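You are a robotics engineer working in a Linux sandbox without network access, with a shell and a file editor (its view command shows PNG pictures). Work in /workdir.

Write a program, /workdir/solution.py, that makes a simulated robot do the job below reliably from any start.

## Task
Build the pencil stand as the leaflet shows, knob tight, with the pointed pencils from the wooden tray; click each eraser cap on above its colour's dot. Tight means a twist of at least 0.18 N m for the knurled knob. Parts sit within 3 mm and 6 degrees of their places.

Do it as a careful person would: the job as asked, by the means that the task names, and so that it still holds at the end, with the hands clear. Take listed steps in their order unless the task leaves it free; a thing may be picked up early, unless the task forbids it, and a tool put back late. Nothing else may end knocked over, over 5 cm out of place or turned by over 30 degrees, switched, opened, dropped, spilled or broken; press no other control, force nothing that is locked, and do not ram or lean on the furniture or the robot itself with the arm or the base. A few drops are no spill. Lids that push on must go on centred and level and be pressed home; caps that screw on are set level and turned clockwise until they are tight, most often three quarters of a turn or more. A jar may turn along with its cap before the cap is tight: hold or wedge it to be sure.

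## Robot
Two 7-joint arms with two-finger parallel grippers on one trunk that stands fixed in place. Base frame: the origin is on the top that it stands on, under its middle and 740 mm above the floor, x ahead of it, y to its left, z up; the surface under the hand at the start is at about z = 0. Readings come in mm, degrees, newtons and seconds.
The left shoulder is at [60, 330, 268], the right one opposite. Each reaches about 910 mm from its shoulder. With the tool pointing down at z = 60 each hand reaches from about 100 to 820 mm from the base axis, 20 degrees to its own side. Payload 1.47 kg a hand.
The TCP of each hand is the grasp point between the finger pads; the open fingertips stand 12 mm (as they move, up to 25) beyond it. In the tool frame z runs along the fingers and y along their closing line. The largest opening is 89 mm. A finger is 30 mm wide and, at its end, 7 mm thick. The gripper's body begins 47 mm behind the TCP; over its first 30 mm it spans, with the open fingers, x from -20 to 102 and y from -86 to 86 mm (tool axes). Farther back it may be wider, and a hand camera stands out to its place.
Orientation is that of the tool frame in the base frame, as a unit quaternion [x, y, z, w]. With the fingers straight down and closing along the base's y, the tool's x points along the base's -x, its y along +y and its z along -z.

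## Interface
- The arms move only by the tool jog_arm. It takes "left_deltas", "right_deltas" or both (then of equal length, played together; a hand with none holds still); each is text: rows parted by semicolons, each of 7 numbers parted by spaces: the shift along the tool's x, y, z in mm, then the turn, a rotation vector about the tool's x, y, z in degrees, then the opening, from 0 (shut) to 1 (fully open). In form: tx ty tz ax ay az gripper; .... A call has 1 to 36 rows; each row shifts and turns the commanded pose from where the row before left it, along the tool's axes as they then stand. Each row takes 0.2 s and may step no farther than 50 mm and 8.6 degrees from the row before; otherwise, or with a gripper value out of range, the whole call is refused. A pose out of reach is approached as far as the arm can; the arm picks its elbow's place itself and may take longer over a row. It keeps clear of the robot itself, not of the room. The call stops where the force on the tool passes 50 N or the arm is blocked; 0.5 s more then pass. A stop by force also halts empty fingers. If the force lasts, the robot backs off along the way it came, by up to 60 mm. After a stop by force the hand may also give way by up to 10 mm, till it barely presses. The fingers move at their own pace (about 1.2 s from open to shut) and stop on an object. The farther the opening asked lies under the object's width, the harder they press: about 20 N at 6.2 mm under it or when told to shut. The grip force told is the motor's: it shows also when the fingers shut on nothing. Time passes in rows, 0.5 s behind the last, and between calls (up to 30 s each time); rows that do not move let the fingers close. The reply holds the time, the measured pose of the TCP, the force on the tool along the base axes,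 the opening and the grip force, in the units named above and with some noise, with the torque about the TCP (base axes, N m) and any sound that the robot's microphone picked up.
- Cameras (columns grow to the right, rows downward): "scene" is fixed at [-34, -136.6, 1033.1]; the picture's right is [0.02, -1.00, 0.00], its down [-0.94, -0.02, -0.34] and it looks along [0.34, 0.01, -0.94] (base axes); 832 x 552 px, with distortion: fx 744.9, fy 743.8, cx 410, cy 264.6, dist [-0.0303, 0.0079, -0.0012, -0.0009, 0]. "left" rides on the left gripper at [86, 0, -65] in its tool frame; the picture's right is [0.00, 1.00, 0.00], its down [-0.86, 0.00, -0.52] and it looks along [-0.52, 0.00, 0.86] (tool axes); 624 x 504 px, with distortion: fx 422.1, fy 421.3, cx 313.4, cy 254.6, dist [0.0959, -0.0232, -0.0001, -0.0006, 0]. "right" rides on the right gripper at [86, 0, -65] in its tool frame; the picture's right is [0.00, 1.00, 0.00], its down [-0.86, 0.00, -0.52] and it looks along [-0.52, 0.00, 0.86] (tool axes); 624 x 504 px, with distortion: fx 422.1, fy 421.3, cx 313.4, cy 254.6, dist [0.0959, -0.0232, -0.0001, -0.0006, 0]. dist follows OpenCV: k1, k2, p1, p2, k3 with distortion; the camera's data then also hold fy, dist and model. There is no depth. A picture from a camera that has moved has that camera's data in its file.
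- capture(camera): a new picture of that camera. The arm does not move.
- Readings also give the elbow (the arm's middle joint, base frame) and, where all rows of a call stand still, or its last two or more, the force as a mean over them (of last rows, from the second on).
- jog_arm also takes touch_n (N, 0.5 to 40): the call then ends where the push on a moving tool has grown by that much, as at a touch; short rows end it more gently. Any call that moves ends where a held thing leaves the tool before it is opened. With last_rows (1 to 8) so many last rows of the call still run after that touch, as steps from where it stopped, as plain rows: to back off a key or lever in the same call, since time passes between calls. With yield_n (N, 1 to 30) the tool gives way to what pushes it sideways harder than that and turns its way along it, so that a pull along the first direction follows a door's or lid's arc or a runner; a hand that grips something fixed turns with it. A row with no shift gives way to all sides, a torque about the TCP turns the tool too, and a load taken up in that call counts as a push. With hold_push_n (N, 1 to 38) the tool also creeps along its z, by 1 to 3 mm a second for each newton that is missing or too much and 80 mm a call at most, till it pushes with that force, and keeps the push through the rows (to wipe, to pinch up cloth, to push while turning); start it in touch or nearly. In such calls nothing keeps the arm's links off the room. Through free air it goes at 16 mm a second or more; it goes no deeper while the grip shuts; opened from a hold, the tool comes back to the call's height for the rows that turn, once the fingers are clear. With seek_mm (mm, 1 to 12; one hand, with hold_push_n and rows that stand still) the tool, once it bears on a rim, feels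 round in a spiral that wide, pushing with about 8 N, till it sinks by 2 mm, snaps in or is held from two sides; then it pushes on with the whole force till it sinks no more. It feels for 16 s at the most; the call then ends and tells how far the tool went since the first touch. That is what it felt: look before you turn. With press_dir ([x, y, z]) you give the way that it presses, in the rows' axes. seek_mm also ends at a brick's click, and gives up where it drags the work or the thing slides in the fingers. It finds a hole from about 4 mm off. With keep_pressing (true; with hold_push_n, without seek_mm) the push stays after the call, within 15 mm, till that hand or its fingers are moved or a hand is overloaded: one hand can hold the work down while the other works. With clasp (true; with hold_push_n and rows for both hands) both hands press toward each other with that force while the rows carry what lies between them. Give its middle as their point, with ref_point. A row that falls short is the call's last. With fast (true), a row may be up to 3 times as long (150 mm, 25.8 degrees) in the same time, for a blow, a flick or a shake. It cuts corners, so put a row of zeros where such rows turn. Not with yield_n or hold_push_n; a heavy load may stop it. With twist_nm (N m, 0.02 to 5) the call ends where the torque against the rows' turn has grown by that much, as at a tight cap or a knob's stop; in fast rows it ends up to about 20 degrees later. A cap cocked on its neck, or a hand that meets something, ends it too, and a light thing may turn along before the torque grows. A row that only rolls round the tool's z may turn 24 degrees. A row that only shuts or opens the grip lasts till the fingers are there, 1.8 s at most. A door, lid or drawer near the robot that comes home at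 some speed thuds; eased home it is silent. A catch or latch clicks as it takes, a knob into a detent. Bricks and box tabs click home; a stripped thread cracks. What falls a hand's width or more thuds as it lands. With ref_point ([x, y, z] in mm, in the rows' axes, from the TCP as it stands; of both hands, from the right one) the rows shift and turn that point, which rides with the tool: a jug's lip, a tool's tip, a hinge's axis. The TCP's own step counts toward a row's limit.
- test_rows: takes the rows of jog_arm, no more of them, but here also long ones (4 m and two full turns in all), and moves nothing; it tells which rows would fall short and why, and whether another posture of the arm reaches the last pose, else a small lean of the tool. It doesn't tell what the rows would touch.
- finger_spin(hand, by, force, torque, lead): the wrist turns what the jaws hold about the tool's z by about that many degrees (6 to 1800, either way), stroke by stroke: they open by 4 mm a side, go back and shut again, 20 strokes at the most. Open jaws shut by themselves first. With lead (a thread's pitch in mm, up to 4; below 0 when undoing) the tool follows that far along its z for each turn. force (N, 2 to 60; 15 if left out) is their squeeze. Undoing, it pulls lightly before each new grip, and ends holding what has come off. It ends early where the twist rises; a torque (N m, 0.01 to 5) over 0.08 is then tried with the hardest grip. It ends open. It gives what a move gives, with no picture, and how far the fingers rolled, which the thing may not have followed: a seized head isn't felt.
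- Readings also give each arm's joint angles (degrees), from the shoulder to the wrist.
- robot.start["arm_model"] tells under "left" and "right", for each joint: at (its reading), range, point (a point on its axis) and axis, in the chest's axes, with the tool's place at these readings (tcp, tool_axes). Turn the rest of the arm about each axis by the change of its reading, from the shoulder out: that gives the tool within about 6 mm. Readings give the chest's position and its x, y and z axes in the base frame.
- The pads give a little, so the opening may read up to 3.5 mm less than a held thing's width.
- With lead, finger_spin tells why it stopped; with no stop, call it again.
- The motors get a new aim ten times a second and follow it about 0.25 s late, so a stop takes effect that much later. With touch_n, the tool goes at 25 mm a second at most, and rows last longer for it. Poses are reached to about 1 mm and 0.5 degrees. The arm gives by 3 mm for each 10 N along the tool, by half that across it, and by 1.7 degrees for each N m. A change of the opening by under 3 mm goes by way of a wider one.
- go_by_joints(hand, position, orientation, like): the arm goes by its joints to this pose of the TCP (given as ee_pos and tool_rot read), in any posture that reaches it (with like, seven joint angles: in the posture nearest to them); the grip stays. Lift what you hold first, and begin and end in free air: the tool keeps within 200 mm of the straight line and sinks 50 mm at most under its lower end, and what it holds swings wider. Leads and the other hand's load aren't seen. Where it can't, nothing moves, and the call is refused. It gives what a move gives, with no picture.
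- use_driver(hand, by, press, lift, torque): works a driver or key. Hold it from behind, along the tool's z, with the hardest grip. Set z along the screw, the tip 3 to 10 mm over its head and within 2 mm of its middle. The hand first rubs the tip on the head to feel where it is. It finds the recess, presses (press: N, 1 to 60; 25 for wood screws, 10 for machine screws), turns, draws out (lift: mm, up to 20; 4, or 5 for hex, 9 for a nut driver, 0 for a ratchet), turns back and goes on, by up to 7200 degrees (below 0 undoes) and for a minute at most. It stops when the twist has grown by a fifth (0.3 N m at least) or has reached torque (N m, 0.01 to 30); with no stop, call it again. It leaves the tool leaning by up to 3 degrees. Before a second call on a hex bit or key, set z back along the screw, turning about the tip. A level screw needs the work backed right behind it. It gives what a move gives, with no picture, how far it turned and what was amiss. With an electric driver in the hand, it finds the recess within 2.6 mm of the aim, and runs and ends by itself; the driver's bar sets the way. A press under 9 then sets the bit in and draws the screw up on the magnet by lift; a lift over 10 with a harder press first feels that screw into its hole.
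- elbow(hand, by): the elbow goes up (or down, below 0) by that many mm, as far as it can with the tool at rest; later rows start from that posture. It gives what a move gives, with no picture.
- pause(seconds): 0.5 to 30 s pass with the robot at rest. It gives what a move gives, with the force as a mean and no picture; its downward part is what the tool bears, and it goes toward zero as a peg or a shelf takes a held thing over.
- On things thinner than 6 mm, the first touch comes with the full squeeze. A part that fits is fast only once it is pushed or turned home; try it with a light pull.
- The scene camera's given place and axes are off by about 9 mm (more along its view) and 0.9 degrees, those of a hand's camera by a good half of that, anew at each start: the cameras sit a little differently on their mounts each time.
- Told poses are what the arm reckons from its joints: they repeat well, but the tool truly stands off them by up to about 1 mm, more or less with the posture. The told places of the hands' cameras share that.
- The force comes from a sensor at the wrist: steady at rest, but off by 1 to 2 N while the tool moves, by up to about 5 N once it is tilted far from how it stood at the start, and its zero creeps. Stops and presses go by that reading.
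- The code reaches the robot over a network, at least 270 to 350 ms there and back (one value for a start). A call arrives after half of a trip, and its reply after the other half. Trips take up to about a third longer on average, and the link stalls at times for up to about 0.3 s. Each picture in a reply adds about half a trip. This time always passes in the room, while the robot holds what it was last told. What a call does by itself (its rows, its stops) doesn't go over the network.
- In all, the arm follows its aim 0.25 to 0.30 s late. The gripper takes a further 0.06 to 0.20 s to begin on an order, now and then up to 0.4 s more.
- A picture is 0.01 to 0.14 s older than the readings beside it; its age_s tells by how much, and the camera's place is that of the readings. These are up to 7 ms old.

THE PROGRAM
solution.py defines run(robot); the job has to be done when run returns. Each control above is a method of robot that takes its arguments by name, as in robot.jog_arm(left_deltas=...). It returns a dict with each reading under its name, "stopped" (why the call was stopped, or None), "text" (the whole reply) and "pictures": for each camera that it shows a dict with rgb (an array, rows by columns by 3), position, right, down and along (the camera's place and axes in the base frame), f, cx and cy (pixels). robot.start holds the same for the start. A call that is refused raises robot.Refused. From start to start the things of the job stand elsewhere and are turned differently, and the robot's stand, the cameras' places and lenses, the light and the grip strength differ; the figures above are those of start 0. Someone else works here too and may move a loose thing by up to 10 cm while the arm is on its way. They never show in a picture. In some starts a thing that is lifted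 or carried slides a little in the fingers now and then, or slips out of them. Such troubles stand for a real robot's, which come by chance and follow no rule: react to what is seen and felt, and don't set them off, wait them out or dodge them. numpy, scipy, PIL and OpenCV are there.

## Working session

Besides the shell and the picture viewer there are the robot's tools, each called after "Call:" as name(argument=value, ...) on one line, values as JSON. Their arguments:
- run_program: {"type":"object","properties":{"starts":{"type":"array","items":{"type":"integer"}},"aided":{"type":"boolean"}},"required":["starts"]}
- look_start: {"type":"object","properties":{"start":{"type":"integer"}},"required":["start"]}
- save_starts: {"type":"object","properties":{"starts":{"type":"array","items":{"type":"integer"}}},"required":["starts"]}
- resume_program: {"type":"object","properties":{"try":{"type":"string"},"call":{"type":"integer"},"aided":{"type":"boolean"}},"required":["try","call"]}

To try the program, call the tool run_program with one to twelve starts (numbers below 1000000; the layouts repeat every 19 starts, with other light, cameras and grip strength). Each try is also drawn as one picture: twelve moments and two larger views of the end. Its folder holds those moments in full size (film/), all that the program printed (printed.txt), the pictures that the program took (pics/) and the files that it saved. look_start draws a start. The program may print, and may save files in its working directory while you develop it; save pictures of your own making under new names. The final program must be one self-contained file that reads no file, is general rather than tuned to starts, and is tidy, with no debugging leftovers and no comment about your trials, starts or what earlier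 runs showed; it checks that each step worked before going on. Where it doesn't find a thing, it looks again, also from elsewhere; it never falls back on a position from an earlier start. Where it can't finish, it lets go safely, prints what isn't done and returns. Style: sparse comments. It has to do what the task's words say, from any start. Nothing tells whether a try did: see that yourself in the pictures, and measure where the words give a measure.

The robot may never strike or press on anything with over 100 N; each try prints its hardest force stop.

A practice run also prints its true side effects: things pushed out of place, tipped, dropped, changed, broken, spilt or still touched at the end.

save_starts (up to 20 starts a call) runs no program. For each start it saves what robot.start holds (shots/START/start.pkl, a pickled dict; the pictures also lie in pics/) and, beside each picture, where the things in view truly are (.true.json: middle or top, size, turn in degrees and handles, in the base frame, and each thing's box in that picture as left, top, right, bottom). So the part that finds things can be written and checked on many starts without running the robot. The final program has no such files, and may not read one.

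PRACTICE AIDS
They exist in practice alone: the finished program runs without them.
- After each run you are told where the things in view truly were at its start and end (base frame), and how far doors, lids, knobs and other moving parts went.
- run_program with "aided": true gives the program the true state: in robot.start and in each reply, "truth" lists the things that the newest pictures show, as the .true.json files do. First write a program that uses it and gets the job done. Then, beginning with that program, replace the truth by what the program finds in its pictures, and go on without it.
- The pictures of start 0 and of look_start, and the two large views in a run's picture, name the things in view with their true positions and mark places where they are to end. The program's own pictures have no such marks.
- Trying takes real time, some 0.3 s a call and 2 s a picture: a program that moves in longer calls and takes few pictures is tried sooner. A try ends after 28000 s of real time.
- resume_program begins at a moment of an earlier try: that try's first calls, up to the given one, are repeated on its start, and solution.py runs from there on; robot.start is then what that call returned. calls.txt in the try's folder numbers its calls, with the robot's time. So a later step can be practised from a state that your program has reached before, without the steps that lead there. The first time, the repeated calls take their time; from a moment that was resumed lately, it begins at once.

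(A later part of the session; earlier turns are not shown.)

Call:
run_program(starts=[1,5,6,7,8,9,10,11,12,13,14,15], aided=true)

```text
start 1: the program ran to its end; ended at 247 s after 137 calls; force stops 0; side effects: none; picture: runs/016_start1/film.png
truly, at the start (base frame, mm): socket disc middle [199.0, -188.0, 14.0], turned -85.0 degrees; brass spacer middle [268.0, -38.0, 13.0], turned 79.0 degrees; guide disc middle [39.0, -147.0, 13.0], turned 23.0 degrees; top collar middle [429.0, -321.0, 10.0], turned 108.0 degrees; pointed pencil middle [288.0, -534.0, 35.0], turned 160.0 degrees; pointed pencil middle [280.0, -565.0, 35.0], turned -20.0 degrees; pointed pencil middle [258.0, -625.0, 35.0], turned 160.0 degrees; pointed pencil middle [246.0, -655.0, 35.0], turned 160.0 degrees; pointed pencil middle [227.0, -716.0, 34.0], turned -20.0 degrees; pointed pencil middle [212.0, -745.0, 35.0], turned 160.0 degrees; knurled knob middle [364.0, 62.0, 13.0], turned 65.0 degrees; small sign middle [320.0, -44.0, 20.0], turned 57.0 degrees; eraser cap middle [543.0, -145.0, 13.0], turned -70.0 degrees; eraser cap middle [552.0, -91.0, 13.0], turned 89.0 degrees; eraser cap middle [384.0, -242.0, 13.0], turned 93.0 degrees; eraser cap middle [483.0, 64.0, 13.0], turned 98.0 degrees
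truly, at the end (base frame, mm): socket disc middle [270.0, -345.0, 28.0], turned -150.0 degrees; brass spacer middle [269.0, -345.0, 55.0], turned 64.0 degrees; guide disc middle [39.0, -147.0, 13.0], turned 23.0 degrees; top collar middle [429.0, -321.0, 10.0], turned 108.0 degrees; pointed pencil middle [288.0, -534.0, 35.0], turned 160.0 degrees; pointed pencil middle [280.0, -565.0, 35.0], turned -20.0 degrees; pointed pencil middle [258.0, -625.0, 35.0], turned 160.0 degrees; pointed pencil middle [246.0, -655.0, 35.0], turned 160.0 degrees; pointed pencil middle [227.0, -716.0, 34.0], turned -20.0 degrees; pointed pencil middle [212.0, -745.0, 35.0], turned 160.0 degrees; knurled knob middle [364.0, 62.0, 13.0], turned 65.0 degrees; small sign middle [320.0, -44.0, 20.0], turned 57.0 degrees; eraser cap middle [543.0, -145.0, 13.0], turned -70.0 degrees; eraser cap middle [552.0, -91.0, 13.0], turned 89.0 degrees; eraser cap middle [384.0, -242.0, 13.0], turned 93.0 degrees; eraser cap middle [381.0, -179.0, 13.0], turned -62.0 degrees
Traceback (most recent call last):
  File "solution.py", line 1680, in run
    step(*args); job.done=n+1; checkpoint(job,str(n+1))
    ~~~~^^^^^^^
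  File "solution.py", line 1517, in stack
    self.mount(kind, Seat(self, z * UP, np.arange(0, 360, kind.period or 15), STUD_TOP - z, ["post"]), insert)
    ~~~~~~~~~~^^^^^^^^^^^^^^^^^^^^^^^^^^^^^^^^^^^^^^^^^^^^^^^^^^^^^^^^^^^^^^^^^^^^^^^^^^^^^^^^^^^^^^^^^^^^^^^^
  File "solution.py", line 1440, in mount
    plan = self.take(kind, seat)
  File "solution.py", line 1388, in take
    plan, pose = self.approach(kind, seat)
                 ~~~~~~~~~~~~~^^^^^^^^^^^^
  File "solution.py", line 1343, in approach
    plan.hand.go(plan.tool.raised(HOVER))
    ~~~~~~~~~~~~^^^^^^^^^^^^^^^^^^^^^^^^^
  File "solution.py", line 337, in go
    stops = [self.q, *self.route(q), q]
                      ~~~~~~~~~~^^^
  File "solution.py", line 327, in route
    raise Trouble(f"the {self.side} arm finds no clear way")
<run_path>.Trouble: the right arm finds no clear way

start 5: the program ran to its end; ended at 213 s after 126 calls; force stops 0; side effects: none; picture: runs/016_start5/film.png
truly, at the start (base frame, mm): socket disc middle [147.0, 143.0, 14.0], turned 82.0 degrees; brass spacer middle [265.0, 115.0, 13.0], turned -177.0 degrees; guide disc middle [182.0, 369.0, 13.0], turned 179.0 degrees; top collar middle [568.0, 385.0, 10.0], turned 119.0 degrees; pointed pencil middle [213.0, -168.0, 35.0], turned -150.0 degrees; pointed pencil middle [231.0, -195.0, 35.0], turned 30.0 degrees; pointed pencil middle [262.0, -251.0, 35.0], turned -150.0 degrees; pointed pencil middle [277.0, -279.0, 35.0], turned -150.0 degrees; pointed pencil middle [311.0, -333.0, 34.0], turned 30.0 degrees; pointed pencil middle [323.0, -363.0, 35.0], turned -150.0 degrees; knurled knob middle [421.0, 165.0, 13.0], turned -10.0 degrees; small sign middle [287.0, 315.0, 20.0], turned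 146.0 degrees; eraser cap middle [461.0, -130.0, 13.0], turned -139.0 degrees; eraser cap middle [543.0, 262.0, 13.0], turned 47.0 degrees; eraser cap middle [517.0, -146.0, 13.0], turned 23.0 degrees; eraser cap middle [505.0, 3.0, 13.0], turned -134.0 degrees
truly, at the end (base frame, mm): socket disc middle [320.0, 5.0, 28.0], turned 90.0 degrees; brass spacer middle [320.0, 5.0, 55.0], turned 171.0 degrees; guide disc middle [182.0, 369.0, 13.0], turned 179.0 degrees; top collar middle [568.0, 385.0, 10.0], turned 119.0 degrees; pointed pencil middle [213.0, -168.0, 35.0], turned -150.0 degrees; pointed pencil middle [231.0, -195.0, 35.0], turned 30.0 degrees; pointed pencil middle [262.0, -251.0, 35.0], turned -150.0 degrees; pointed pencil middle [277.0, -279.0, 35.0], turned -150.0 degrees; pointed pencil middle [311.0, -333.0, 34.0], turned 30.0 degrees; pointed pencil middle [323.0, -363.0, 35.0], turned -150.0 degrees; small sign middle [287.0, 315.0, 20.0], turned 146.0 degrees; eraser cap middle [461.0, -130.0, 13.0], turned -139.0 degrees; eraser cap middle [543.0, 262.0, 13.0], turned 47.0 degrees; eraser cap middle [505.0, 3.0, 13.0], turned -134.0 degrees; eraser cap middle [457.0, 376.0, 13.0], turned 47.0 degrees; gripper finger middle [281.0, 445.0, 26.0], turned -90.0 degrees
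Traceback (most recent call last):
  File "solution.py", line 1680, in run
    step(*args); job.done=n+1; checkpoint(job,str(n+1))
    ~~~~^^^^^^^
  File "solution.py", line 1517, in stack
    self.mount(kind, Seat(self, z * UP, np.arange(0, 360, kind.period or 15), STUD_TOP - z, ["post"]), insert)
    ~~~~~~~~~~^^^^^^^^^^^^^^^^^^^^^^^^^^^^^^^^^^^^^^^^^^^^^^^^^^^^^^^^^^^^^^^^^^^^^^^^^^^^^^^^^^^^^^^^^^^^^^^^
  File "solution.py", line 1440, in mount
    plan = self.take(kind, seat)
  File "solution.py", line 1388, in take
    plan, pose = self.approach(kind, seat)
                 ~~~~~~~~~~~~~^^^^^^^^^^^^
  File "solution.py", line 1343, in approach
    plan.hand.go(plan.tool.raised(HOVER))
    ~~~~~~~~~~~~^^^^^^^^^^^^^^^^^^^^^^^^^
  File "solution.py", line 343, in go
    self.reach(pose, like)
    ~~~~~~~~~~^^^^^^^^^^^^
  File "solution.py", line 357, in reach
    raise Trouble(f"the {self.side} arm was stopped on its way")
<run_path>.Trouble: the right arm was stopped on its way

start 6: the program ran to its end; ended at 789 s after 392 calls; force stops 0; side effects: ps pencil3 is still touched; picture: runs/016_start6/film.png
truly, at the start (base frame, mm): socket disc middle [223.0, 276.0, 14.0], turned -159.0 degrees; brass spacer middle [484.0, 111.0, 13.0], turned -161.0 degrees; guide disc middle [186.0, 439.0, 13.0], turned 113.0 degrees; top collar middle [351.0, 259.0, 10.0], turned 145.0 degrees; pointed pencil middle [331.0, -44.0, 35.0], turned 174.0 degrees; pointed pencil middle [330.0, -76.0, 35.0], turned -6.0 degrees; pointed pencil middle [323.0, -140.0, 35.0], turned 174.0 degrees; pointed pencil middle [319.0, -171.0, 35.0], turned 174.0 degrees; pointed pencil middle [314.0, -235.0, 34.0], turned -6.0 degrees; pointed pencil middle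 [307.0, -267.0, 35.0], turned 174.0 degrees; knurled knob middle [396.0, 317.0, 13.0], turned -105.0 degrees; small sign middle [463.0, 494.0, 20.0], turned -28.0 degrees; eraser cap middle [564.0, 329.0, 13.0], turned -105.0 degrees; eraser cap middle [412.0, 426.0, 13.0], turned 162.0 degrees; eraser cap middle [606.0, 331.0, 13.0], turned 29.0 degrees; eraser cap middle [429.0, 25.0, 13.0], turned -73.0 degrees
truly, at the end (base frame, mm): socket disc middle [320.0, 105.0, 28.0], turned -90.0 degrees; guide disc middle [320.0, 106.0, 81.0], turned 30.0 degrees; top collar middle [320.0, 105.0, 104.0], turned 145.0 degrees; pointed pencil middle [331.0, -44.0, 35.0], turned -154.0 degrees; pointed pencil middle [330.0, -76.0, 35.0], turned -6.0 degrees; pointed pencil middle [323.0, -140.0, 35.0], turned -160.0 degrees; pointed pencil middle [357.0, 83.0, 202.0], turned 164.0 degrees; pointed pencil middle [320.0, 150.0, 113.0], turned 15.0 degrees; pointed pencil middle [356.0, 128.0, 113.0], turned 165.0 degrees; knurled knob middle [320.0, 105.0, 126.0], turned -169.0 degrees; small sign middle [320.0, 105.0, 150.0], turned -90.0 degrees; eraser cap middle [564.0, 329.0, 13.0], turned -105.0 degrees; eraser cap middle [412.0, 426.0, 13.0], turned 162.0 degrees; eraser cap middle [606.0, 331.0, 13.0], turned 29.0 degrees; eraser cap middle [429.0, 25.0, 13.0], turned -73.0 degrees; eraser cap middle [648.0, 419.0, 13.0], turned 107.0 degrees
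Traceback (most recent call last):
  File "solution.py", line 1680, in run
    step(*args); job.done=n+1; checkpoint(job,str(n+1))
    ~~~~^^^^^^^
  File "solution.py", line 1567, in stand_pencil
    self.mount(PENCIL, Seat(self, self.holes[colour], np.arange(0, 360, 15), GUIDE_TOP - PENCIL_FOOT), insert)
    ~~~~~~~~~~^^^^^^^^^^^^^^^^^^^^^^^^^^^^^^^^^^^^^^^^^^^^^^^^^^^^^^^^^^^^^^^^^^^^^^^^^^^^^^^^^^^^^^^^^^^^^^^^
  File "solution.py", line 1449, in mount
    self.put_down(hand)
    ~~~~~~~~~~~~~^^^^^^
  File "solution.py", line 1409, in put_down
    hand.go(tool.raised(HOVER))
    ~~~~~~~^^^^^^^^^^^^^^^^^^^^
  File "solution.py", line 337, in go
    stops = [self.q, *self.route(q), q]
                      ~~~~~~~~~~^^^
  File "solution.py", line 327, in route
    raise Trouble(f"the {self.side} arm finds no clear way")
<run_path>.Trouble: the right arm finds no clear way

start 7: the program ran to its end; ended at 256 s after 138 calls; force stops 0; side effects: none; picture: runs/016_start7/film.png
truly, at the start (base frame, mm): brass spacer middle [408.0, -491.0, 13.0], turned -102.0 degrees; guide disc middle [286.0, 0.0, 13.0], turned 6.0 degrees; top collar middle [202.0, -344.0, 10.0], turned 104.0 degrees; pointed pencil middle [177.0, -449.0, 35.0], turned -166.0 degrees; pointed pencil middle [187.0, -479.0, 35.0], turned 14.0 degrees; pointed pencil middle [202.0, -542.0, 35.0], turned -166.0 degrees; pointed pencil middle [208.0, -573.0, 35.0], turned -166.0 degrees; pointed pencil middle [226.0, -635.0, 34.0], turned 14.0 degrees; pointed pencil middle [229.0, -667.0, 35.0], turned -166.0 degrees; knurled knob middle [396.0, 52.0, 13.0], turned 33.0 degrees; small sign middle [473.0, 146.0, 20.0], turned 148.0 degrees; eraser cap middle [504.0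, -408.0, 13.0], turned -84.0 degrees; eraser cap middle [332.0, -186.0, 13.0], turned -162.0 degrees; eraser cap middle [261.0, -144.0, 13.0], turned 177.0 degrees; eraser cap middle [406.0, -85.0, 13.0], turned -60.0 degrees; eraser cap middle [437.0, -232.0, 13.0], turned 54.0 degrees
truly, at the end (base frame, mm): socket disc middle [123.0, -194.0, 14.0], turned 87.0 degrees; brass spacer middle [408.0, -491.0, 13.0], turned -102.0 degrees; guide disc middle [286.0, 0.0, 13.0], turned 6.0 degrees; top collar middle [202.0, -344.0, 10.0], turned 104.0 degrees; pointed pencil middle [177.0, -449.0, 35.0], turned -166.0 degrees; pointed pencil middle [187.0, -479.0, 35.0], turned 14.0 degrees; pointed pencil middle [202.0, -542.0, 35.0], turned -166.0 degrees; pointed pencil middle [208.0, -573.0, 35.0], turned -166.0 degrees; pointed pencil middle [226.0, -635.0, 34.0], turned 14.0 degrees; pointed pencil middle [229.0, -667.0, 35.0], turned -166.0 degrees; knurled knob middle [396.0, 52.0, 13.0], turned 33.0 degrees; small sign middle [473.0, 146.0, 20.0], turned 148.0 degrees; eraser cap middle [504.0, -408.0, 13.0], turned -84.0 degrees; eraser cap middle [332.0, -186.0, 13.0], turned -162.0 degrees; eraser cap middle [261.0, -144.0, 13.0], turned 177.0 degrees; eraser cap middle [143.0, -25.0, 13.0], turned 94.0 degrees
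Traceback (most recent call last):
  File "solution.py", line 1680, in run
    step(*args); job.done=n+1; checkpoint(job,str(n+1))
    ~~~~^^^^^^^
  File "solution.py", line 1517, in stack
    self.mount(kind, Seat(self, z * UP, np.arange(0, 360, kind.period or 15), STUD_TOP - z, ["post"]), insert)
    ~~~~~~~~~~^^^^^^^^^^^^^^^^^^^^^^^^^^^^^^^^^^^^^^^^^^^^^^^^^^^^^^^^^^^^^^^^^^^^^^^^^^^^^^^^^^^^^^^^^^^^^^^^
  File "solution.py", line 1440, in mount
    plan = self.take(kind, seat)
  File "solution.py", line 1394, in take
    raise Trouble(f"the {kind.name} couldn't be gripped")
<run_path>.Trouble: the socket disc couldn't be gripped

start 8: the program ran to its end; ended at 18 s after 12 calls; force stops 0; side effects: none; picture: runs/016_start8/film.png
truly, at the start (base frame, mm): socket disc middle [295.0, 56.0, 14.0], turned -88.0 degrees; brass spacer middle [180.0, -89.0, 13.0], turned 112.0 degrees; guide disc middle [292.0, 259.0, 13.0], turned -96.0 degrees; top collar middle [628.0, 189.0, 10.0], turned -173.0 degrees; pointed pencil middle [272.0, -250.0, 35.0], turned 171.0 degrees; pointed pencil middle [270.0, -282.0, 35.0], turned -9.0 degrees; pointed pencil middle [260.0, -345.0, 35.0], turned 171.0 degrees; pointed pencil middle [254.0, -376.0, 35.0], turned 171.0 degrees; pointed pencil middle [246.0, -440.0, 34.0], turned -9.0 degrees; pointed pencil middle [238.0, -471.0, 35.0], turned 171.0 degrees; knurled knob middle [486.0, -133.0, 13.0], turned -154.0 degrees; small sign middle [132.0, 189.0, 20.0], turned 68.0 degrees; eraser cap middle [546.0, 181.0, 13.0], turned 109.0 degrees; eraser cap middle [413.0, 139.0, 13.0], turned -155.0 degrees; eraser cap middle [528.0, 287.0, 13.0], turned -127.0 degrees; eraser cap middle [436.0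, -10.0, 13.0], turned 24.0 degrees
truly, at the end (base frame, mm): socket disc middle [295.0, 56.0, 14.0], turned -88.0 degrees; brass spacer middle [180.0, -89.0, 13.0], turned 112.0 degrees; guide disc middle [292.0, 259.0, 13.0], turned -96.0 degrees; top collar middle [628.0, 189.0, 10.0], turned -173.0 degrees; pointed pencil middle [272.0, -250.0, 35.0], turned 171.0 degrees; pointed pencil middle [270.0, -282.0, 35.0], turned -9.0 degrees; pointed pencil middle [260.0, -345.0, 35.0], turned 171.0 degrees; pointed pencil middle [254.0, -376.0, 35.0], turned 171.0 degrees; pointed pencil middle [246.0, -440.0, 34.0], turned -9.0 degrees; pointed pencil middle [238.0, -471.0, 35.0], turned 171.0 degrees; knurled knob middle [486.0, -133.0, 13.0], turned -154.0 degrees; small sign middle [132.0, 189.0, 20.0], turned 68.0 degrees; eraser cap middle [546.0, 181.0, 13.0], turned 109.0 degrees; eraser cap middle [413.0, 139.0, 13.0], turned -155.0 degrees; eraser cap middle [528.0, 287.0, 13.0], turned -127.0 degrees; eraser cap middle [436.0, -10.0, 13.0], turned 24.0 degrees
Traceback (most recent call last):
  File "solution.py", line 1680, in run
    step(*args); job.done=n+1; checkpoint(job,str(n+1))
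    ~~~~^^^^^^^
  File "solution.py", line 1059, in explore
    self.survey(self.kit_spots(), most=4, least=least)
    ~~~~~~~~~~~^^^^^^^^^^^^^^^^^^^^^^^^^^^^^^^^^^^^^^^
  File "solution.py", line 965, in survey
    self.use(hand).go(tool, q)
    ~~~~~~~~^^^^^^
  File "solution.py", line 920, in use
    self.park(hand.other)
    ~~~~~~~~~^^^^^^^^^^^^
  File "solution.py", line 928, in park
    hand.go(hand.chain.pose(hand.parking)[0], hand.parking)
    ~~~~~~~^^^^^^^^^^^^^^^^^^^^^^^^^^^^^^^^^^^^^^^^^^^^^^^^
  File "solution.py", line 337, in go
    stops = [self.q, *self.route(q), q]
                      ~~~~~~~~~~^^^
  File "solution.py", line 327, in route
    raise Trouble(f"the {self.side} arm finds no clear way")
<run_path>.Trouble: the left arm finds no clear way

start 9: the program ran to its end; ended at 691 s after 304 calls; force stops 0; side effects: none; picture: runs/016_start9/film.png
truly, at the start (base frame, mm): socket disc middle [292.0, 362.0, 14.0], turned -93.0 degrees; brass spacer middle [450.0, 249.0, 13.0], turned 111.0 degrees; guide disc middle [79.0, 503.0, 13.0], turned 34.0 degrees; top collar middle [442.0, 170.0, 10.0], turned -15.0 degrees; pointed pencil middle [289.0, 28.0, 35.0], turned 169.0 degrees; pointed pencil middle [285.0, -4.0, 35.0], turned -11.0 degrees; pointed pencil middle [272.0, -67.0, 35.0], turned 169.0 degrees; pointed pencil middle [265.0, -98.0, 35.0], turned 169.0 degrees; pointed pencil middle [255.0, -161.0, 34.0], turned -11.0 degrees; pointed pencil middle [245.0, -192.0, 35.0], turned 169.0 degrees; knurled knob middle [313.0, 469.0, 13.0], turned 46.0 degrees; small sign middle [566.0, 449.0, 20.0], turned 154.0 degrees; eraser cap middle [361.0, 513.0, 13.0], turned 126.0 degrees; eraser cap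 middle [415.0, 404.0, 13.0], turned 168.0 degrees; eraser cap middle [560.0, 504.0, 13.0], turned 103.0 degrees; eraser cap middle [454.0, 600.0, 13.0], turned 10.0 degrees
truly, at the end (base frame, mm): socket disc middle [320.0, 205.0, 28.0], turned -90.0 degrees; guide disc middle [320.0, 205.0, 81.0], turned -90.0 degrees; top collar middle [320.0, 204.0, 104.0], turned -15.0 degrees; pointed pencil middle [446.0, 6.0, 4.0], turned -70.0 degrees; pointed pencil middle [285.0, -4.0, 35.0], turned -11.0 degrees; pointed pencil middle [265.0, -98.0, 35.0], turned 156.0 degrees; pointed pencil middle [255.0, -161.0, 34.0], turned -11.0 degrees; pointed pencil middle [245.0, -192.0, 35.0], turned 153.0 degrees; knurled knob middle [320.0, 205.0, 126.0], turned -33.0 degrees; small sign middle [320.0, 205.0, 150.0], turned 90.0 degrees; eraser cap middle [361.0, 513.0, 13.0], turned 126.0 degrees; eraser cap middle [415.0, 404.0, 13.0], turned 168.0 degrees; eraser cap middle [560.0, 504.0, 13.0], turned 103.0 degrees; eraser cap middle [454.0, 600.0, 13.0], turned 10.0 degrees; eraser cap middle [488.0, 159.0, 13.0], turned -99.0 degrees; eraser cap middle [179.0, 249.0, 13.0], turned 160.0 degrees
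Traceback (most recent call last):
  File "solution.py", line 1680, in run
    step(*args); job.done=n+1; checkpoint(job,str(n+1))
    ~~~~^^^^^^^
  File "solution.py", line 1567, in stand_pencil
    self.mount(PENCIL, Seat(self, self.holes[colour], np.arange(0, 360, 15), GUIDE_TOP - PENCIL_FOOT), insert)
    ~~~~~~~~~~^^^^^^^^^^^^^^^^^^^^^^^^^^^^^^^^^^^^^^^^^^^^^^^^^^^^^^^^^^^^^^^^^^^^^^^^^^^^^^^^^^^^^^^^^^^^^^^^
  File "solution.py", line 1440, in mount
    plan = self.take(kind, seat)
  File "solution.py", line 1388, in take
    plan, pose = self.approach(kind, seat)
                 ~~~~~~~~~~~~~^^^^^^^^^^^^
  File "solution.py", line 1336, in approach
    seen = self.inspect(kind, pose, self.choose(kind, pose, seat, self.hands))
                                    ~~~~~~~~~~~^^^^^^^^^^^^^^^^^^^^^^^^^^^^^^
  File "solution.py", line 1281, in choose
    rates = [self.rate(hand, tools, HOVER, gap=width + spare, **options) + extra for spare, extra in ((15, 0), (7, 6))]
             ~~~~~~~~~^^^^^^^^^^^^^^^^^^^^^^^^^^^^^^^^^^^^^^^^^^^^^^^^^^
  File "solution.py", line 1264, in rate
    q, ease, clear = hand.postures(tools[first], **options)
                     ~~~~~~~~~~~~~^^^^^^^^^^^^^^^^^^^^^^^^^
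  File "solution.py", line 290, in postures
    q, reached = self.chain.solve(poses)
                 ~~~~~~~~~~~~~~~~^^^^^^^
  File "solution.py", line 160, in solve
    if np.abs(step).max() < 0.02:
       ~~~~~~~~~~~~~~~~^^
ValueError: zero-size array to reduction operation maximum which has no identity

start 10: the program ran to its end; ended at 856 s after 409 calls; force stops 0; side effects: none; picture: runs/016_start10/film.png
truly, at the start (base frame, mm): socket disc middle [290.0, 61.0, 14.0], turned -89.0 degrees; brass spacer middle [482.0, -96.0, 13.0], turned 153.0 degrees; guide disc middle [110.0, 144.0, 13.0], turned -82.0 degrees; top collar middle [564.0, 222.0, 10.0], turned 84.0 degrees; pointed pencil middle [266.0, -294.0, 35.0], turned -161.0 degrees; pointed pencil middle [279.0, -324.0, 35.0], turned 19.0 degrees; pointed pencil middle [299.0, -384.0, 35.0], turned -161.0 degrees; pointed pencil middle [308.0, -415.0, 35.0], turned -161.0 degrees; pointed pencil middle [331.0, -475.0, 34.0], turned 19.0 degrees; pointed pencil middle [338.0, -506.0, 35.0], turned -161.0 degrees; knurled knob middle [355.0, 170.0, 13.0], turned 102.0 degrees; small sign middle [560.0, 328.0, 20.0], turned 102.0 degrees; eraser cap middle [429.0, -158.0, 13.0], turned 116.0 degrees; eraser cap middle [285.0, 156.0, 13.0], turned -168.0 degrees; eraser cap middle [546.0, 146.0, 13.0], turned -75.0 degrees; eraser cap middle [360.0, -221.0, 13.0], turned 170.0 degrees
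truly, at the end (base frame, mm): socket disc middle [320.0, -95.0, 28.0], turned -90.0 degrees; guide disc middle [320.0, -95.0, 81.0], turned -90.0 degrees; top collar middle [320.0, -95.0, 104.0], turned -170.0 degrees; pointed pencil middle [370.0, 179.0, 4.0], turned 79.0 degrees; pointed pencil middle [279.0, -324.0, 35.0], turned 19.0 degrees; pointed pencil middle [299.0, -384.0, 35.0], turned -171.0 degrees; pointed pencil middle [308.0, -415.0, 35.0], turned -172.0 degrees; pointed pencil middle [331.0, -475.0, 34.0], turned 19.0 degrees; pointed pencil middle [338.0, -506.0, 35.0], turned -174.0 degrees; knurled knob middle [320.0, -95.0, 126.0], turned 49.0 degrees; small sign middle [320.0, -95.0, 150.0], turned 90.0 degrees; eraser cap middle [429.0, -158.0, 13.0], turned 116.0 degrees; eraser cap middle [285.0, 156.0, 13.0], turned -168.0 degrees; eraser cap middle [546.0, 146.0, 13.0], turned -75.0 degrees; eraser cap middle [386.0, 17.0, 13.0], turned -15.0 degrees; eraser cap middle [509.0, 155.0, 6.0], turned -92.0 degrees
Traceback (most recent call last):
  File "solution.py", line 1680, in run
    step(*args); job.done=n+1; checkpoint(job,str(n+1))
    ~~~~^^^^^^^
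  File "solution.py", line 1567, in stand_pencil
    self.mount(PENCIL, Seat(self, self.holes[colour], np.arange(0, 360, 15), GUIDE_TOP - PENCIL_FOOT), insert)
    ~~~~~~~~~~^^^^^^^^^^^^^^^^^^^^^^^^^^^^^^^^^^^^^^^^^^^^^^^^^^^^^^^^^^^^^^^^^^^^^^^^^^^^^^^^^^^^^^^^^^^^^^^^
  File "solution.py", line 1440, in mount
    plan = self.take(kind, seat)
  File "solution.py", line 1388, in take
    plan, pose = self.approach(kind, seat)
                 ~~~~~~~~~~~~~^^^^^^^^^^^^
  File "solution.py", line 1336, in approach
    seen = self.inspect(kind, pose, self.choose(kind, pose, seat, self.hands))
                                    ~~~~~~~~~~~^^^^^^^^^^^^^^^^^^^^^^^^^^^^^^
  File "solution.py", line 1273, in choose
    floor = max(z for z in self.levels(pose.p) if z < kind.middle(pose)[2])
ValueError: max() iterable argument is empty

start 11: the program ran to its end; ended at 1162 s after 566 calls; force stops 0; side effects: none; picture: runs/016_start11/film.png
truly, at the start (base frame, mm): socket disc middle [217.0, 369.0, 14.0], turned -9.0 degrees; brass spacer middle [466.0, 614.0, 13.0], turned 3.0 degrees; guide disc middle [62.0, 539.0, 13.0], turned -82.0 degrees; top collar middle [595.0, 447.0, 10.0], turned 132.0 degrees; pointed pencil middle [335.0, 46.0, 35.0], turned 170.0 degrees; pointed pencil middle [331.0, 14.0, 35.0], turned -10.0 degrees; pointed pencil middle [319.0, -49.0, 35.0], turned 170.0 degrees; pointed pencil middle [312.0, -80.0, 35.0], turned 170.0 degrees; pointed pencil middle [303.0, -143.0, 34.0], turned -10.0 degrees; pointed pencil middle [293.0, -174.0, 35.0], turned 170.0 degrees; knurled knob middle [551.0, 533.0, 13.0], turned 98.0 degrees; small sign middle [408.0, 172.0, 20.0], turned 170.0 degrees; eraser cap middle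 [490.0, 414.0, 13.0], turned 79.0 degrees; eraser cap middle [466.0, 547.0, 13.0], turned -173.0 degrees; eraser cap middle [307.0, 452.0, 13.0], turned 56.0 degrees; eraser cap middle [309.0, 501.0, 13.0], turned -34.0 degrees
truly, at the end (base frame, mm): socket disc middle [270.0, 205.0, 28.0], turned -91.0 degrees; guide disc middle [270.0, 205.0, 81.0], turned 149.0 degrees; top collar middle [270.0, 205.0, 104.0], turned -4.0 degrees; pointed pencil middle [272.0, 249.0, 113.0], turned 167.0 degrees; pointed pencil middle [244.0, 430.0, 4.0], turned -40.0 degrees; pointed pencil middle [266.0, 475.0, 4.0], turned 47.0 degrees; pointed pencil middle [294.0, -172.0, 35.0], turned -101.0 degrees; knurled knob middle [270.0, 206.0, 126.0], turned 22.0 degrees; eraser cap middle [490.0, 414.0, 13.0], turned 79.0 degrees; eraser cap middle [466.0, 547.0, 13.0], turned -173.0 degrees; eraser cap middle [308.0, 454.0, 13.0], turned 56.0 degrees; eraser cap middle [309.0, 501.0, 13.0], turned -34.0 degrees; peg strip middle [425.0, 425.0, 9.0], turned -90.0 degrees; gripper finger middle [231.0, 645.0, 26.0], turned -90.0 degrees; pencil stand foot middle [270.0, 206.0, 62.0], turned -91.0 degrees; knurled nut middle [100.0, -700.0, 143.0], turned -90.0 degrees
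Traceback (most recent call last):
  File "solution.py", line 1680, in run
    step(*args); job.done=n+1; checkpoint(job,str(n+1))
    ~~~~^^^^^^^
  File "solution.py", line 1567, in stand_pencil
    self.mount(PENCIL, Seat(self, self.holes[colour], np.arange(0, 360, 15), GUIDE_TOP - PENCIL_FOOT), insert)
    ~~~~~~~~~~^^^^^^^^^^^^^^^^^^^^^^^^^^^^^^^^^^^^^^^^^^^^^^^^^^^^^^^^^^^^^^^^^^^^^^^^^^^^^^^^^^^^^^^^^^^^^^^^
  File "solution.py", line 1440, in mount
    plan = self.take(kind, seat)
  File "solution.py", line 1388, in take
    plan, pose = self.approach(kind, seat)
                 ~~~~~~~~~~~~~^^^^^^^^^^^^
  File "solution.py", line 1341, in approach
    raise Trouble(f"no hand can take the {kind.name}")
<run_path>.Trouble: no hand can take the pencil

start 12: the program ran to its end; ended at 1198 s after 646 calls; force stops 0; side effects: none; picture: runs/016_start12/film.png
truly, at the start (base frame, mm): socket disc middle [219.0, 372.0, 14.0], turned 177.0 degrees; brass spacer middle [652.0, 489.0, 13.0], turned 151.0 degrees; guide disc middle [285.0, 510.0, 13.0], turned -90.0 degrees; top collar middle [441.0, 232.0, 10.0], turned 16.0 degrees; pointed pencil middle [289.0, 34.0, 35.0], turned 153.0 degrees; pointed pencil middle [276.0, 5.0, 35.0], turned -27.0 degrees; pointed pencil middle [247.0, -52.0, 35.0], turned 153.0 degrees; pointed pencil middle [231.0, -80.0, 35.0], turned 153.0 degrees; pointed pencil middle [204.0, -138.0, 34.0], turned -27.0 degrees; pointed pencil middle [186.0, -165.0, 35.0], turned 153.0 degrees; knurled knob middle [483.0, 163.0, 13.0], turned 124.0 degrees; small sign middle [116.0, 509.0, 20.0], turned -152.0 degrees; eraser cap middle [422.0, 418.0, 13.0], turned -118.0 degrees; eraser cap middle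 [510.0, 590.0, 13.0], turned -162.0 degrees; eraser cap middle [348.0, 328.0, 13.0], turned -164.0 degrees; eraser cap middle [168.0, 481.0, 13.0], turned 37.0 degrees
truly, at the end (base frame, mm): socket disc middle [320.0, 205.0, 28.0], turned 150.0 degrees; brass spacer middle [321.0, 205.0, 55.0], turned 107.0 degrees; guide disc middle [320.0, 205.0, 81.0], turned -150.0 degrees; top collar middle [321.0, 205.0, 104.0], turned -117.0 degrees; pointed pencil middle [319.0, 249.0, 113.0], turned 137.0 degrees; pointed pencil middle [276.0, 5.0, 35.0], turned -27.0 degrees; pointed pencil middle [247.0, -52.0, 35.0], turned 149.0 degrees; pointed pencil middle [231.0, -80.0, 35.0], turned 148.0 degrees; pointed pencil middle [447.0, 5.0, 4.0], turned -176.0 degrees; pointed pencil middle [186.0, -165.0, 35.0], turned 147.0 degrees; knurled knob middle [320.0, 205.0, 126.0], turned 94.0 degrees; small sign middle [320.0, 205.0, 150.0], turned 90.0 degrees; eraser cap middle [422.0, 418.0, 13.0], turned -118.0 degrees; eraser cap middle [510.0, 590.0, 13.0], turned -162.0 degrees; eraser cap middle [348.0, 328.0, 13.0], turned -164.0 degrees; eraser cap middle [168.0, 481.0, 13.0], turned 37.0 degrees
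Traceback (most recent call last):
  File "solution.py", line 1680, in run
    step(*args); job.done=n+1; checkpoint(job,str(n+1))
    ~~~~^^^^^^^
  File "solution.py", line 1567, in stand_pencil
    self.mount(PENCIL, Seat(self, self.holes[colour], np.arange(0, 360, 15), GUIDE_TOP - PENCIL_FOOT), insert)
    ~~~~~~~~~~^^^^^^^^^^^^^^^^^^^^^^^^^^^^^^^^^^^^^^^^^^^^^^^^^^^^^^^^^^^^^^^^^^^^^^^^^^^^^^^^^^^^^^^^^^^^^^^^
  File "solution.py", line 1440, in mount
    plan = self.take(kind, seat)
  File "solution.py", line 1394, in take
    raise Trouble(f"the {kind.name} couldn't be gripped")
<run_path>.Trouble: the pencil couldn't be gripped

start 13: the program ran to its end; ended at 118 s after 64 calls; force stops 0; side effects: none; picture: runs/016_start13/film.png
truly, at the start (base frame, mm): socket disc middle [203.0, 314.0, 14.0], turned -97.0 degrees; brass spacer middle [407.0, 118.0, 13.0], turned 125.0 degrees; guide disc middle [227.0, 495.0, 13.0], turned -98.0 degrees; top collar middle [345.0, 410.0, 10.0], turned 90.0 degrees; pointed pencil middle [213.0, 0.0, 35.0], turned -175.0 degrees; pointed pencil middle [217.0, -32.0, 35.0], turned 5.0 degrees; pointed pencil middle [222.0, -95.0, 35.0], turned -175.0 degrees; pointed pencil middle [223.0, -127.0, 35.0], turned -175.0 degrees; pointed pencil middle [231.0, -191.0, 34.0], turned 5.0 degrees; pointed pencil middle [229.0, -223.0, 35.0], turned -175.0 degrees; knurled knob middle [346.0, 17.0, 13.0], turned -89.0 degrees; small sign middle [340.0, 343.0, 20.0], turned 157.0 degrees; eraser cap middle [379.0, 494.0, 13.0], turned 50.0 degrees; eraser cap middle [317.0, 454.0, 13.0], turned -131.0 degrees; eraser cap middle [565.0, 428.0, 13.0], turned 126.0 degrees; eraser cap middle [403.0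, 536.0, 13.0], turned 65.0 degrees
truly, at the end (base frame, mm): socket disc middle [203.0, 314.0, 14.0], turned -97.0 degrees; brass spacer middle [407.0, 118.0, 13.0], turned 125.0 degrees; guide disc middle [227.0, 495.0, 13.0], turned -98.0 degrees; top collar middle [345.0, 410.0, 10.0], turned 90.0 degrees; pointed pencil middle [213.0, 0.0, 35.0], turned -175.0 degrees; pointed pencil middle [217.0, -32.0, 35.0], turned 5.0 degrees; pointed pencil middle [222.0, -95.0, 35.0], turned -175.0 degrees; pointed pencil middle [223.0, -127.0, 35.0], turned -175.0 degrees; pointed pencil middle [231.0, -191.0, 34.0], turned 5.0 degrees; pointed pencil middle [229.0, -223.0, 35.0], turned -175.0 degrees; knurled knob middle [346.0, 17.0, 13.0], turned -89.0 degrees; small sign middle [340.0, 343.0, 20.0], turned 157.0 degrees; eraser cap middle [379.0, 494.0, 13.0], turned 50.0 degrees; eraser cap middle [317.0, 454.0, 13.0], turned -131.0 degrees; eraser cap middle [565.0, 428.0, 13.0], turned 126.0 degrees; eraser cap middle [403.0, 536.0, 13.0], turned 65.0 degrees
Traceback (most recent call last):
  File "solution.py", line 1680, in run
    step(*args); job.done=n+1; checkpoint(job,str(n+1))
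    ~~~~^^^^^^^
  File "solution.py", line 1517, in stack
    self.mount(kind, Seat(self, z * UP, np.arange(0, 360, kind.period or 15), STUD_TOP - z, ["post"]), insert)
    ~~~~~~~~~~^^^^^^^^^^^^^^^^^^^^^^^^^^^^^^^^^^^^^^^^^^^^^^^^^^^^^^^^^^^^^^^^^^^^^^^^^^^^^^^^^^^^^^^^^^^^^^^^
  File "solution.py", line 1440, in mount
    plan = self.take(kind, seat)
  File "solution.py", line 1388, in take
    plan, pose = self.approach(kind, seat)
                 ~~~~~~~~~~~~~^^^^^^^^^^^^
  File "solution.py", line 1343, in approach
    plan.hand.go(plan.tool.raised(HOVER))
    ~~~~~~~~~~~~^^^^^^^^^^^^^^^^^^^^^^^^^
  File "solution.py", line 337, in go
    stops = [self.q, *self.route(q), q]
                      ~~~~~~~~~~^^^
  File "solution.py", line 327, in route
    raise Trouble(f"the {self.side} arm finds no clear way")
<run_path>.Trouble: the right arm finds no clear way

start 14: the program ran to its end; ended at 609 s after 261 calls; force stops 0; side effects: ps pencil2 is still touched; picture: runs/016_start14/film.png
truly, at the start (base frame, mm): socket disc middle [330.0, 459.0, 14.0], turned -97.0 degrees; brass spacer middle [388.0, 575.0, 13.0], turned -91.0 degrees; guide disc middle [282.0, 607.0, 13.0], turned -87.0 degrees; top collar middle [444.0, 368.0, 10.0], turned 40.0 degrees; pointed pencil middle [202.0, 142.0, 35.0], turned -176.0 degrees; pointed pencil middle [206.0, 111.0, 35.0], turned 4.0 degrees; pointed pencil middle [210.0, 47.0, 35.0], turned -176.0 degrees; pointed pencil middle [211.0, 15.0, 35.0], turned -176.0 degrees; pointed pencil middle [217.0, -49.0, 34.0], turned 4.0 degrees; pointed pencil middle [215.0, -81.0, 35.0], turned -176.0 degrees; knurled knob middle [466.0, 742.0, 13.0], turned -110.0 degrees; small sign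 middle [588.0, 611.0, 20.0], turned 24.0 degrees; eraser cap middle [164.0, 503.0, 13.0], turned -49.0 degrees; eraser cap middle [428.0, 500.0, 13.0], turned -99.0 degrees; eraser cap middle [388.0, 631.0, 13.0], turned 19.0 degrees; eraser cap middle [534.0, 486.0, 13.0], turned -159.0 degrees
truly, at the end (base frame, mm): socket disc middle [320.0, 305.0, 28.0], turned -90.0 degrees; brass spacer middle [321.0, 305.0, 55.0], turned -121.0 degrees; guide disc middle [320.0, 305.0, 81.0], turned -150.0 degrees; top collar middle [320.0, 305.0, 104.0], turned 10.0 degrees; pointed pencil middle [202.0, 142.0, 35.0], turned -179.0 degrees; pointed pencil middle [206.0, 111.0, 35.0], turned 4.0 degrees; pointed pencil middle [209.0, 47.0, 92.0], turned -45.0 degrees; pointed pencil middle [211.0, 15.0, 35.0], turned -179.0 degrees; pointed pencil middle [217.0, -49.0, 34.0], turned 4.0 degrees; pointed pencil middle [215.0, -81.0, 35.0], turned -179.0 degrees; knurled knob middle [320.0, 305.0, 126.0], turned -175.0 degrees; small sign middle [320.0, 305.0, 150.0], turned -90.0 degrees; eraser cap middle [164.0, 503.0, 13.0], turned -49.0 degrees; eraser cap middle [428.0, 500.0, 13.0], turned -99.0 degrees; eraser cap middle [534.0, 486.0, 13.0], turned -159.0 degrees; eraser cap middle [591.0, 542.0, 13.0], turned 49.0 degrees
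Traceback (most recent call last):
  File "solution.py", line 1680, in run
    step(*args); job.done=n+1; checkpoint(job,str(n+1))
    ~~~~^^^^^^^
  File "solution.py", line 1567, in stand_pencil
    self.mount(PENCIL, Seat(self, self.holes[colour], np.arange(0, 360, 15), GUIDE_TOP - PENCIL_FOOT), insert)
    ~~~~~~~~~~^^^^^^^^^^^^^^^^^^^^^^^^^^^^^^^^^^^^^^^^^^^^^^^^^^^^^^^^^^^^^^^^^^^^^^^^^^^^^^^^^^^^^^^^^^^^^^^^
  File "solution.py", line 1443, in mount
    hand.go((plan.goal * hand.held.inverse()).raised(seat.rise))
    ~~~~~~~^^^^^^^^^^^^^^^^^^^^^^^^^^^^^^^^^^^^^^^^^^^^^^^^^^^^^
  File "solution.py", line 337, in go
    stops = [self.q, *self.route(q), q]
                      ~~~~~~~~~~^^^
  File "solution.py", line 327, in route
    raise Trouble(f"the {self.side} arm finds no clear way")
<run_path>.Trouble: the right arm finds no clear way

start 15: the program ran to its end; ended at 16 s after 10 calls; force stops 0; side effects: none; picture: runs/016_start15/film.png
truly, at the start (base frame, mm): socket disc middle [285.0, 270.0, 14.0], turned -90.0 degrees; brass spacer middle [93.0, 171.0, 13.0], turned 45.0 degrees; guide disc middle [191.0, 441.0, 13.0], turned -30.0 degrees; top collar middle [468.0, 502.0, 10.0], turned 107.0 degrees; pointed pencil middle [355.0, -53.0, 35.0], turned 159.0 degrees; pointed pencil middle [345.0, -83.0, 35.0], turned -21.0 degrees; pointed pencil middle [322.0, -143.0, 35.0], turned 159.0 degrees; pointed pencil middle [309.0, -172.0, 35.0], turned 159.0 degrees; pointed pencil middle [288.0, -233.0, 34.0], turned -21.0 degrees; pointed pencil middle [273.0, -261.0, 35.0], turned 159.0 degrees; knurled knob middle [381.0, 440.0, 13.0], turned -80.0 degrees; small sign middle [642.0, 427.0, 20.0], turned 100.0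 degrees; eraser cap middle [458.0, 136.0, 13.0], turned 28.0 degrees; eraser cap middle [485.0, 173.0, 13.0], turned -60.0 degrees; eraser cap middle [212.0, 157.0, 13.0], turned -164.0 degrees; eraser cap middle [433.0, 241.0, 13.0], turned -95.0 degrees
truly, at the end (base frame, mm): socket disc middle [285.0, 270.0, 14.0], turned -90.0 degrees; brass spacer middle [93.0, 171.0, 13.0], turned 45.0 degrees; guide disc middle [191.0, 441.0, 13.0], turned -30.0 degrees; top collar middle [468.0, 502.0, 10.0], turned 107.0 degrees; pointed pencil middle [355.0, -53.0, 35.0], turned 159.0 degrees; pointed pencil middle [345.0, -83.0, 35.0], turned -21.0 degrees; pointed pencil middle [322.0, -143.0, 35.0], turned 159.0 degrees; pointed pencil middle [309.0, -172.0, 35.0], turned 159.0 degrees; pointed pencil middle [288.0, -233.0, 34.0], turned -21.0 degrees; pointed pencil middle [273.0, -261.0, 35.0], turned 159.0 degrees; knurled knob middle [381.0, 440.0, 13.0], turned -80.0 degrees; small sign middle [642.0, 427.0, 20.0], turned 100.0 degrees; eraser cap middle [458.0, 136.0, 13.0], turned 28.0 degrees; eraser cap middle [485.0, 173.0, 13.0], turned -60.0 degrees; eraser cap middle [212.0, 157.0, 13.0], turned -164.0 degrees; eraser cap middle [433.0, 241.0, 13.0], turned -95.0 degrees
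Traceback (most recent call last):
  File "solution.py", line 1680, in run
    step(*args); job.done=n+1; checkpoint(job,str(n+1))
    ~~~~^^^^^^^
  File "solution.py", line 1059, in explore
    self.survey(self.kit_spots(), most=4, least=least)
    ~~~~~~~~~~~^^^^^^^^^^^^^^^^^^^^^^^^^^^^^^^^^^^^^^^
  File "solution.py", line 965, in survey
    self.use(hand).go(tool, q)
    ~~~~~~~~^^^^^^
  File "solution.py", line 920, in use
    self.park(hand.other)
    ~~~~~~~~~^^^^^^^^^^^^
  File "solution.py", line 928, in park
    hand.go(hand.chain.pose(hand.parking)[0], hand.parking)
    ~~~~~~~^^^^^^^^^^^^^^^^^^^^^^^^^^^^^^^^^^^^^^^^^^^^^^^^
  File "solution.py", line 337, in go
    stops = [self.q, *self.route(q), q]
                      ~~~~~~~~~~^^^
  File "solution.py", line 327, in route
    raise Trouble(f"the {self.side} arm finds no clear way")
<run_path>.Trouble: the right arm finds no clear way
```

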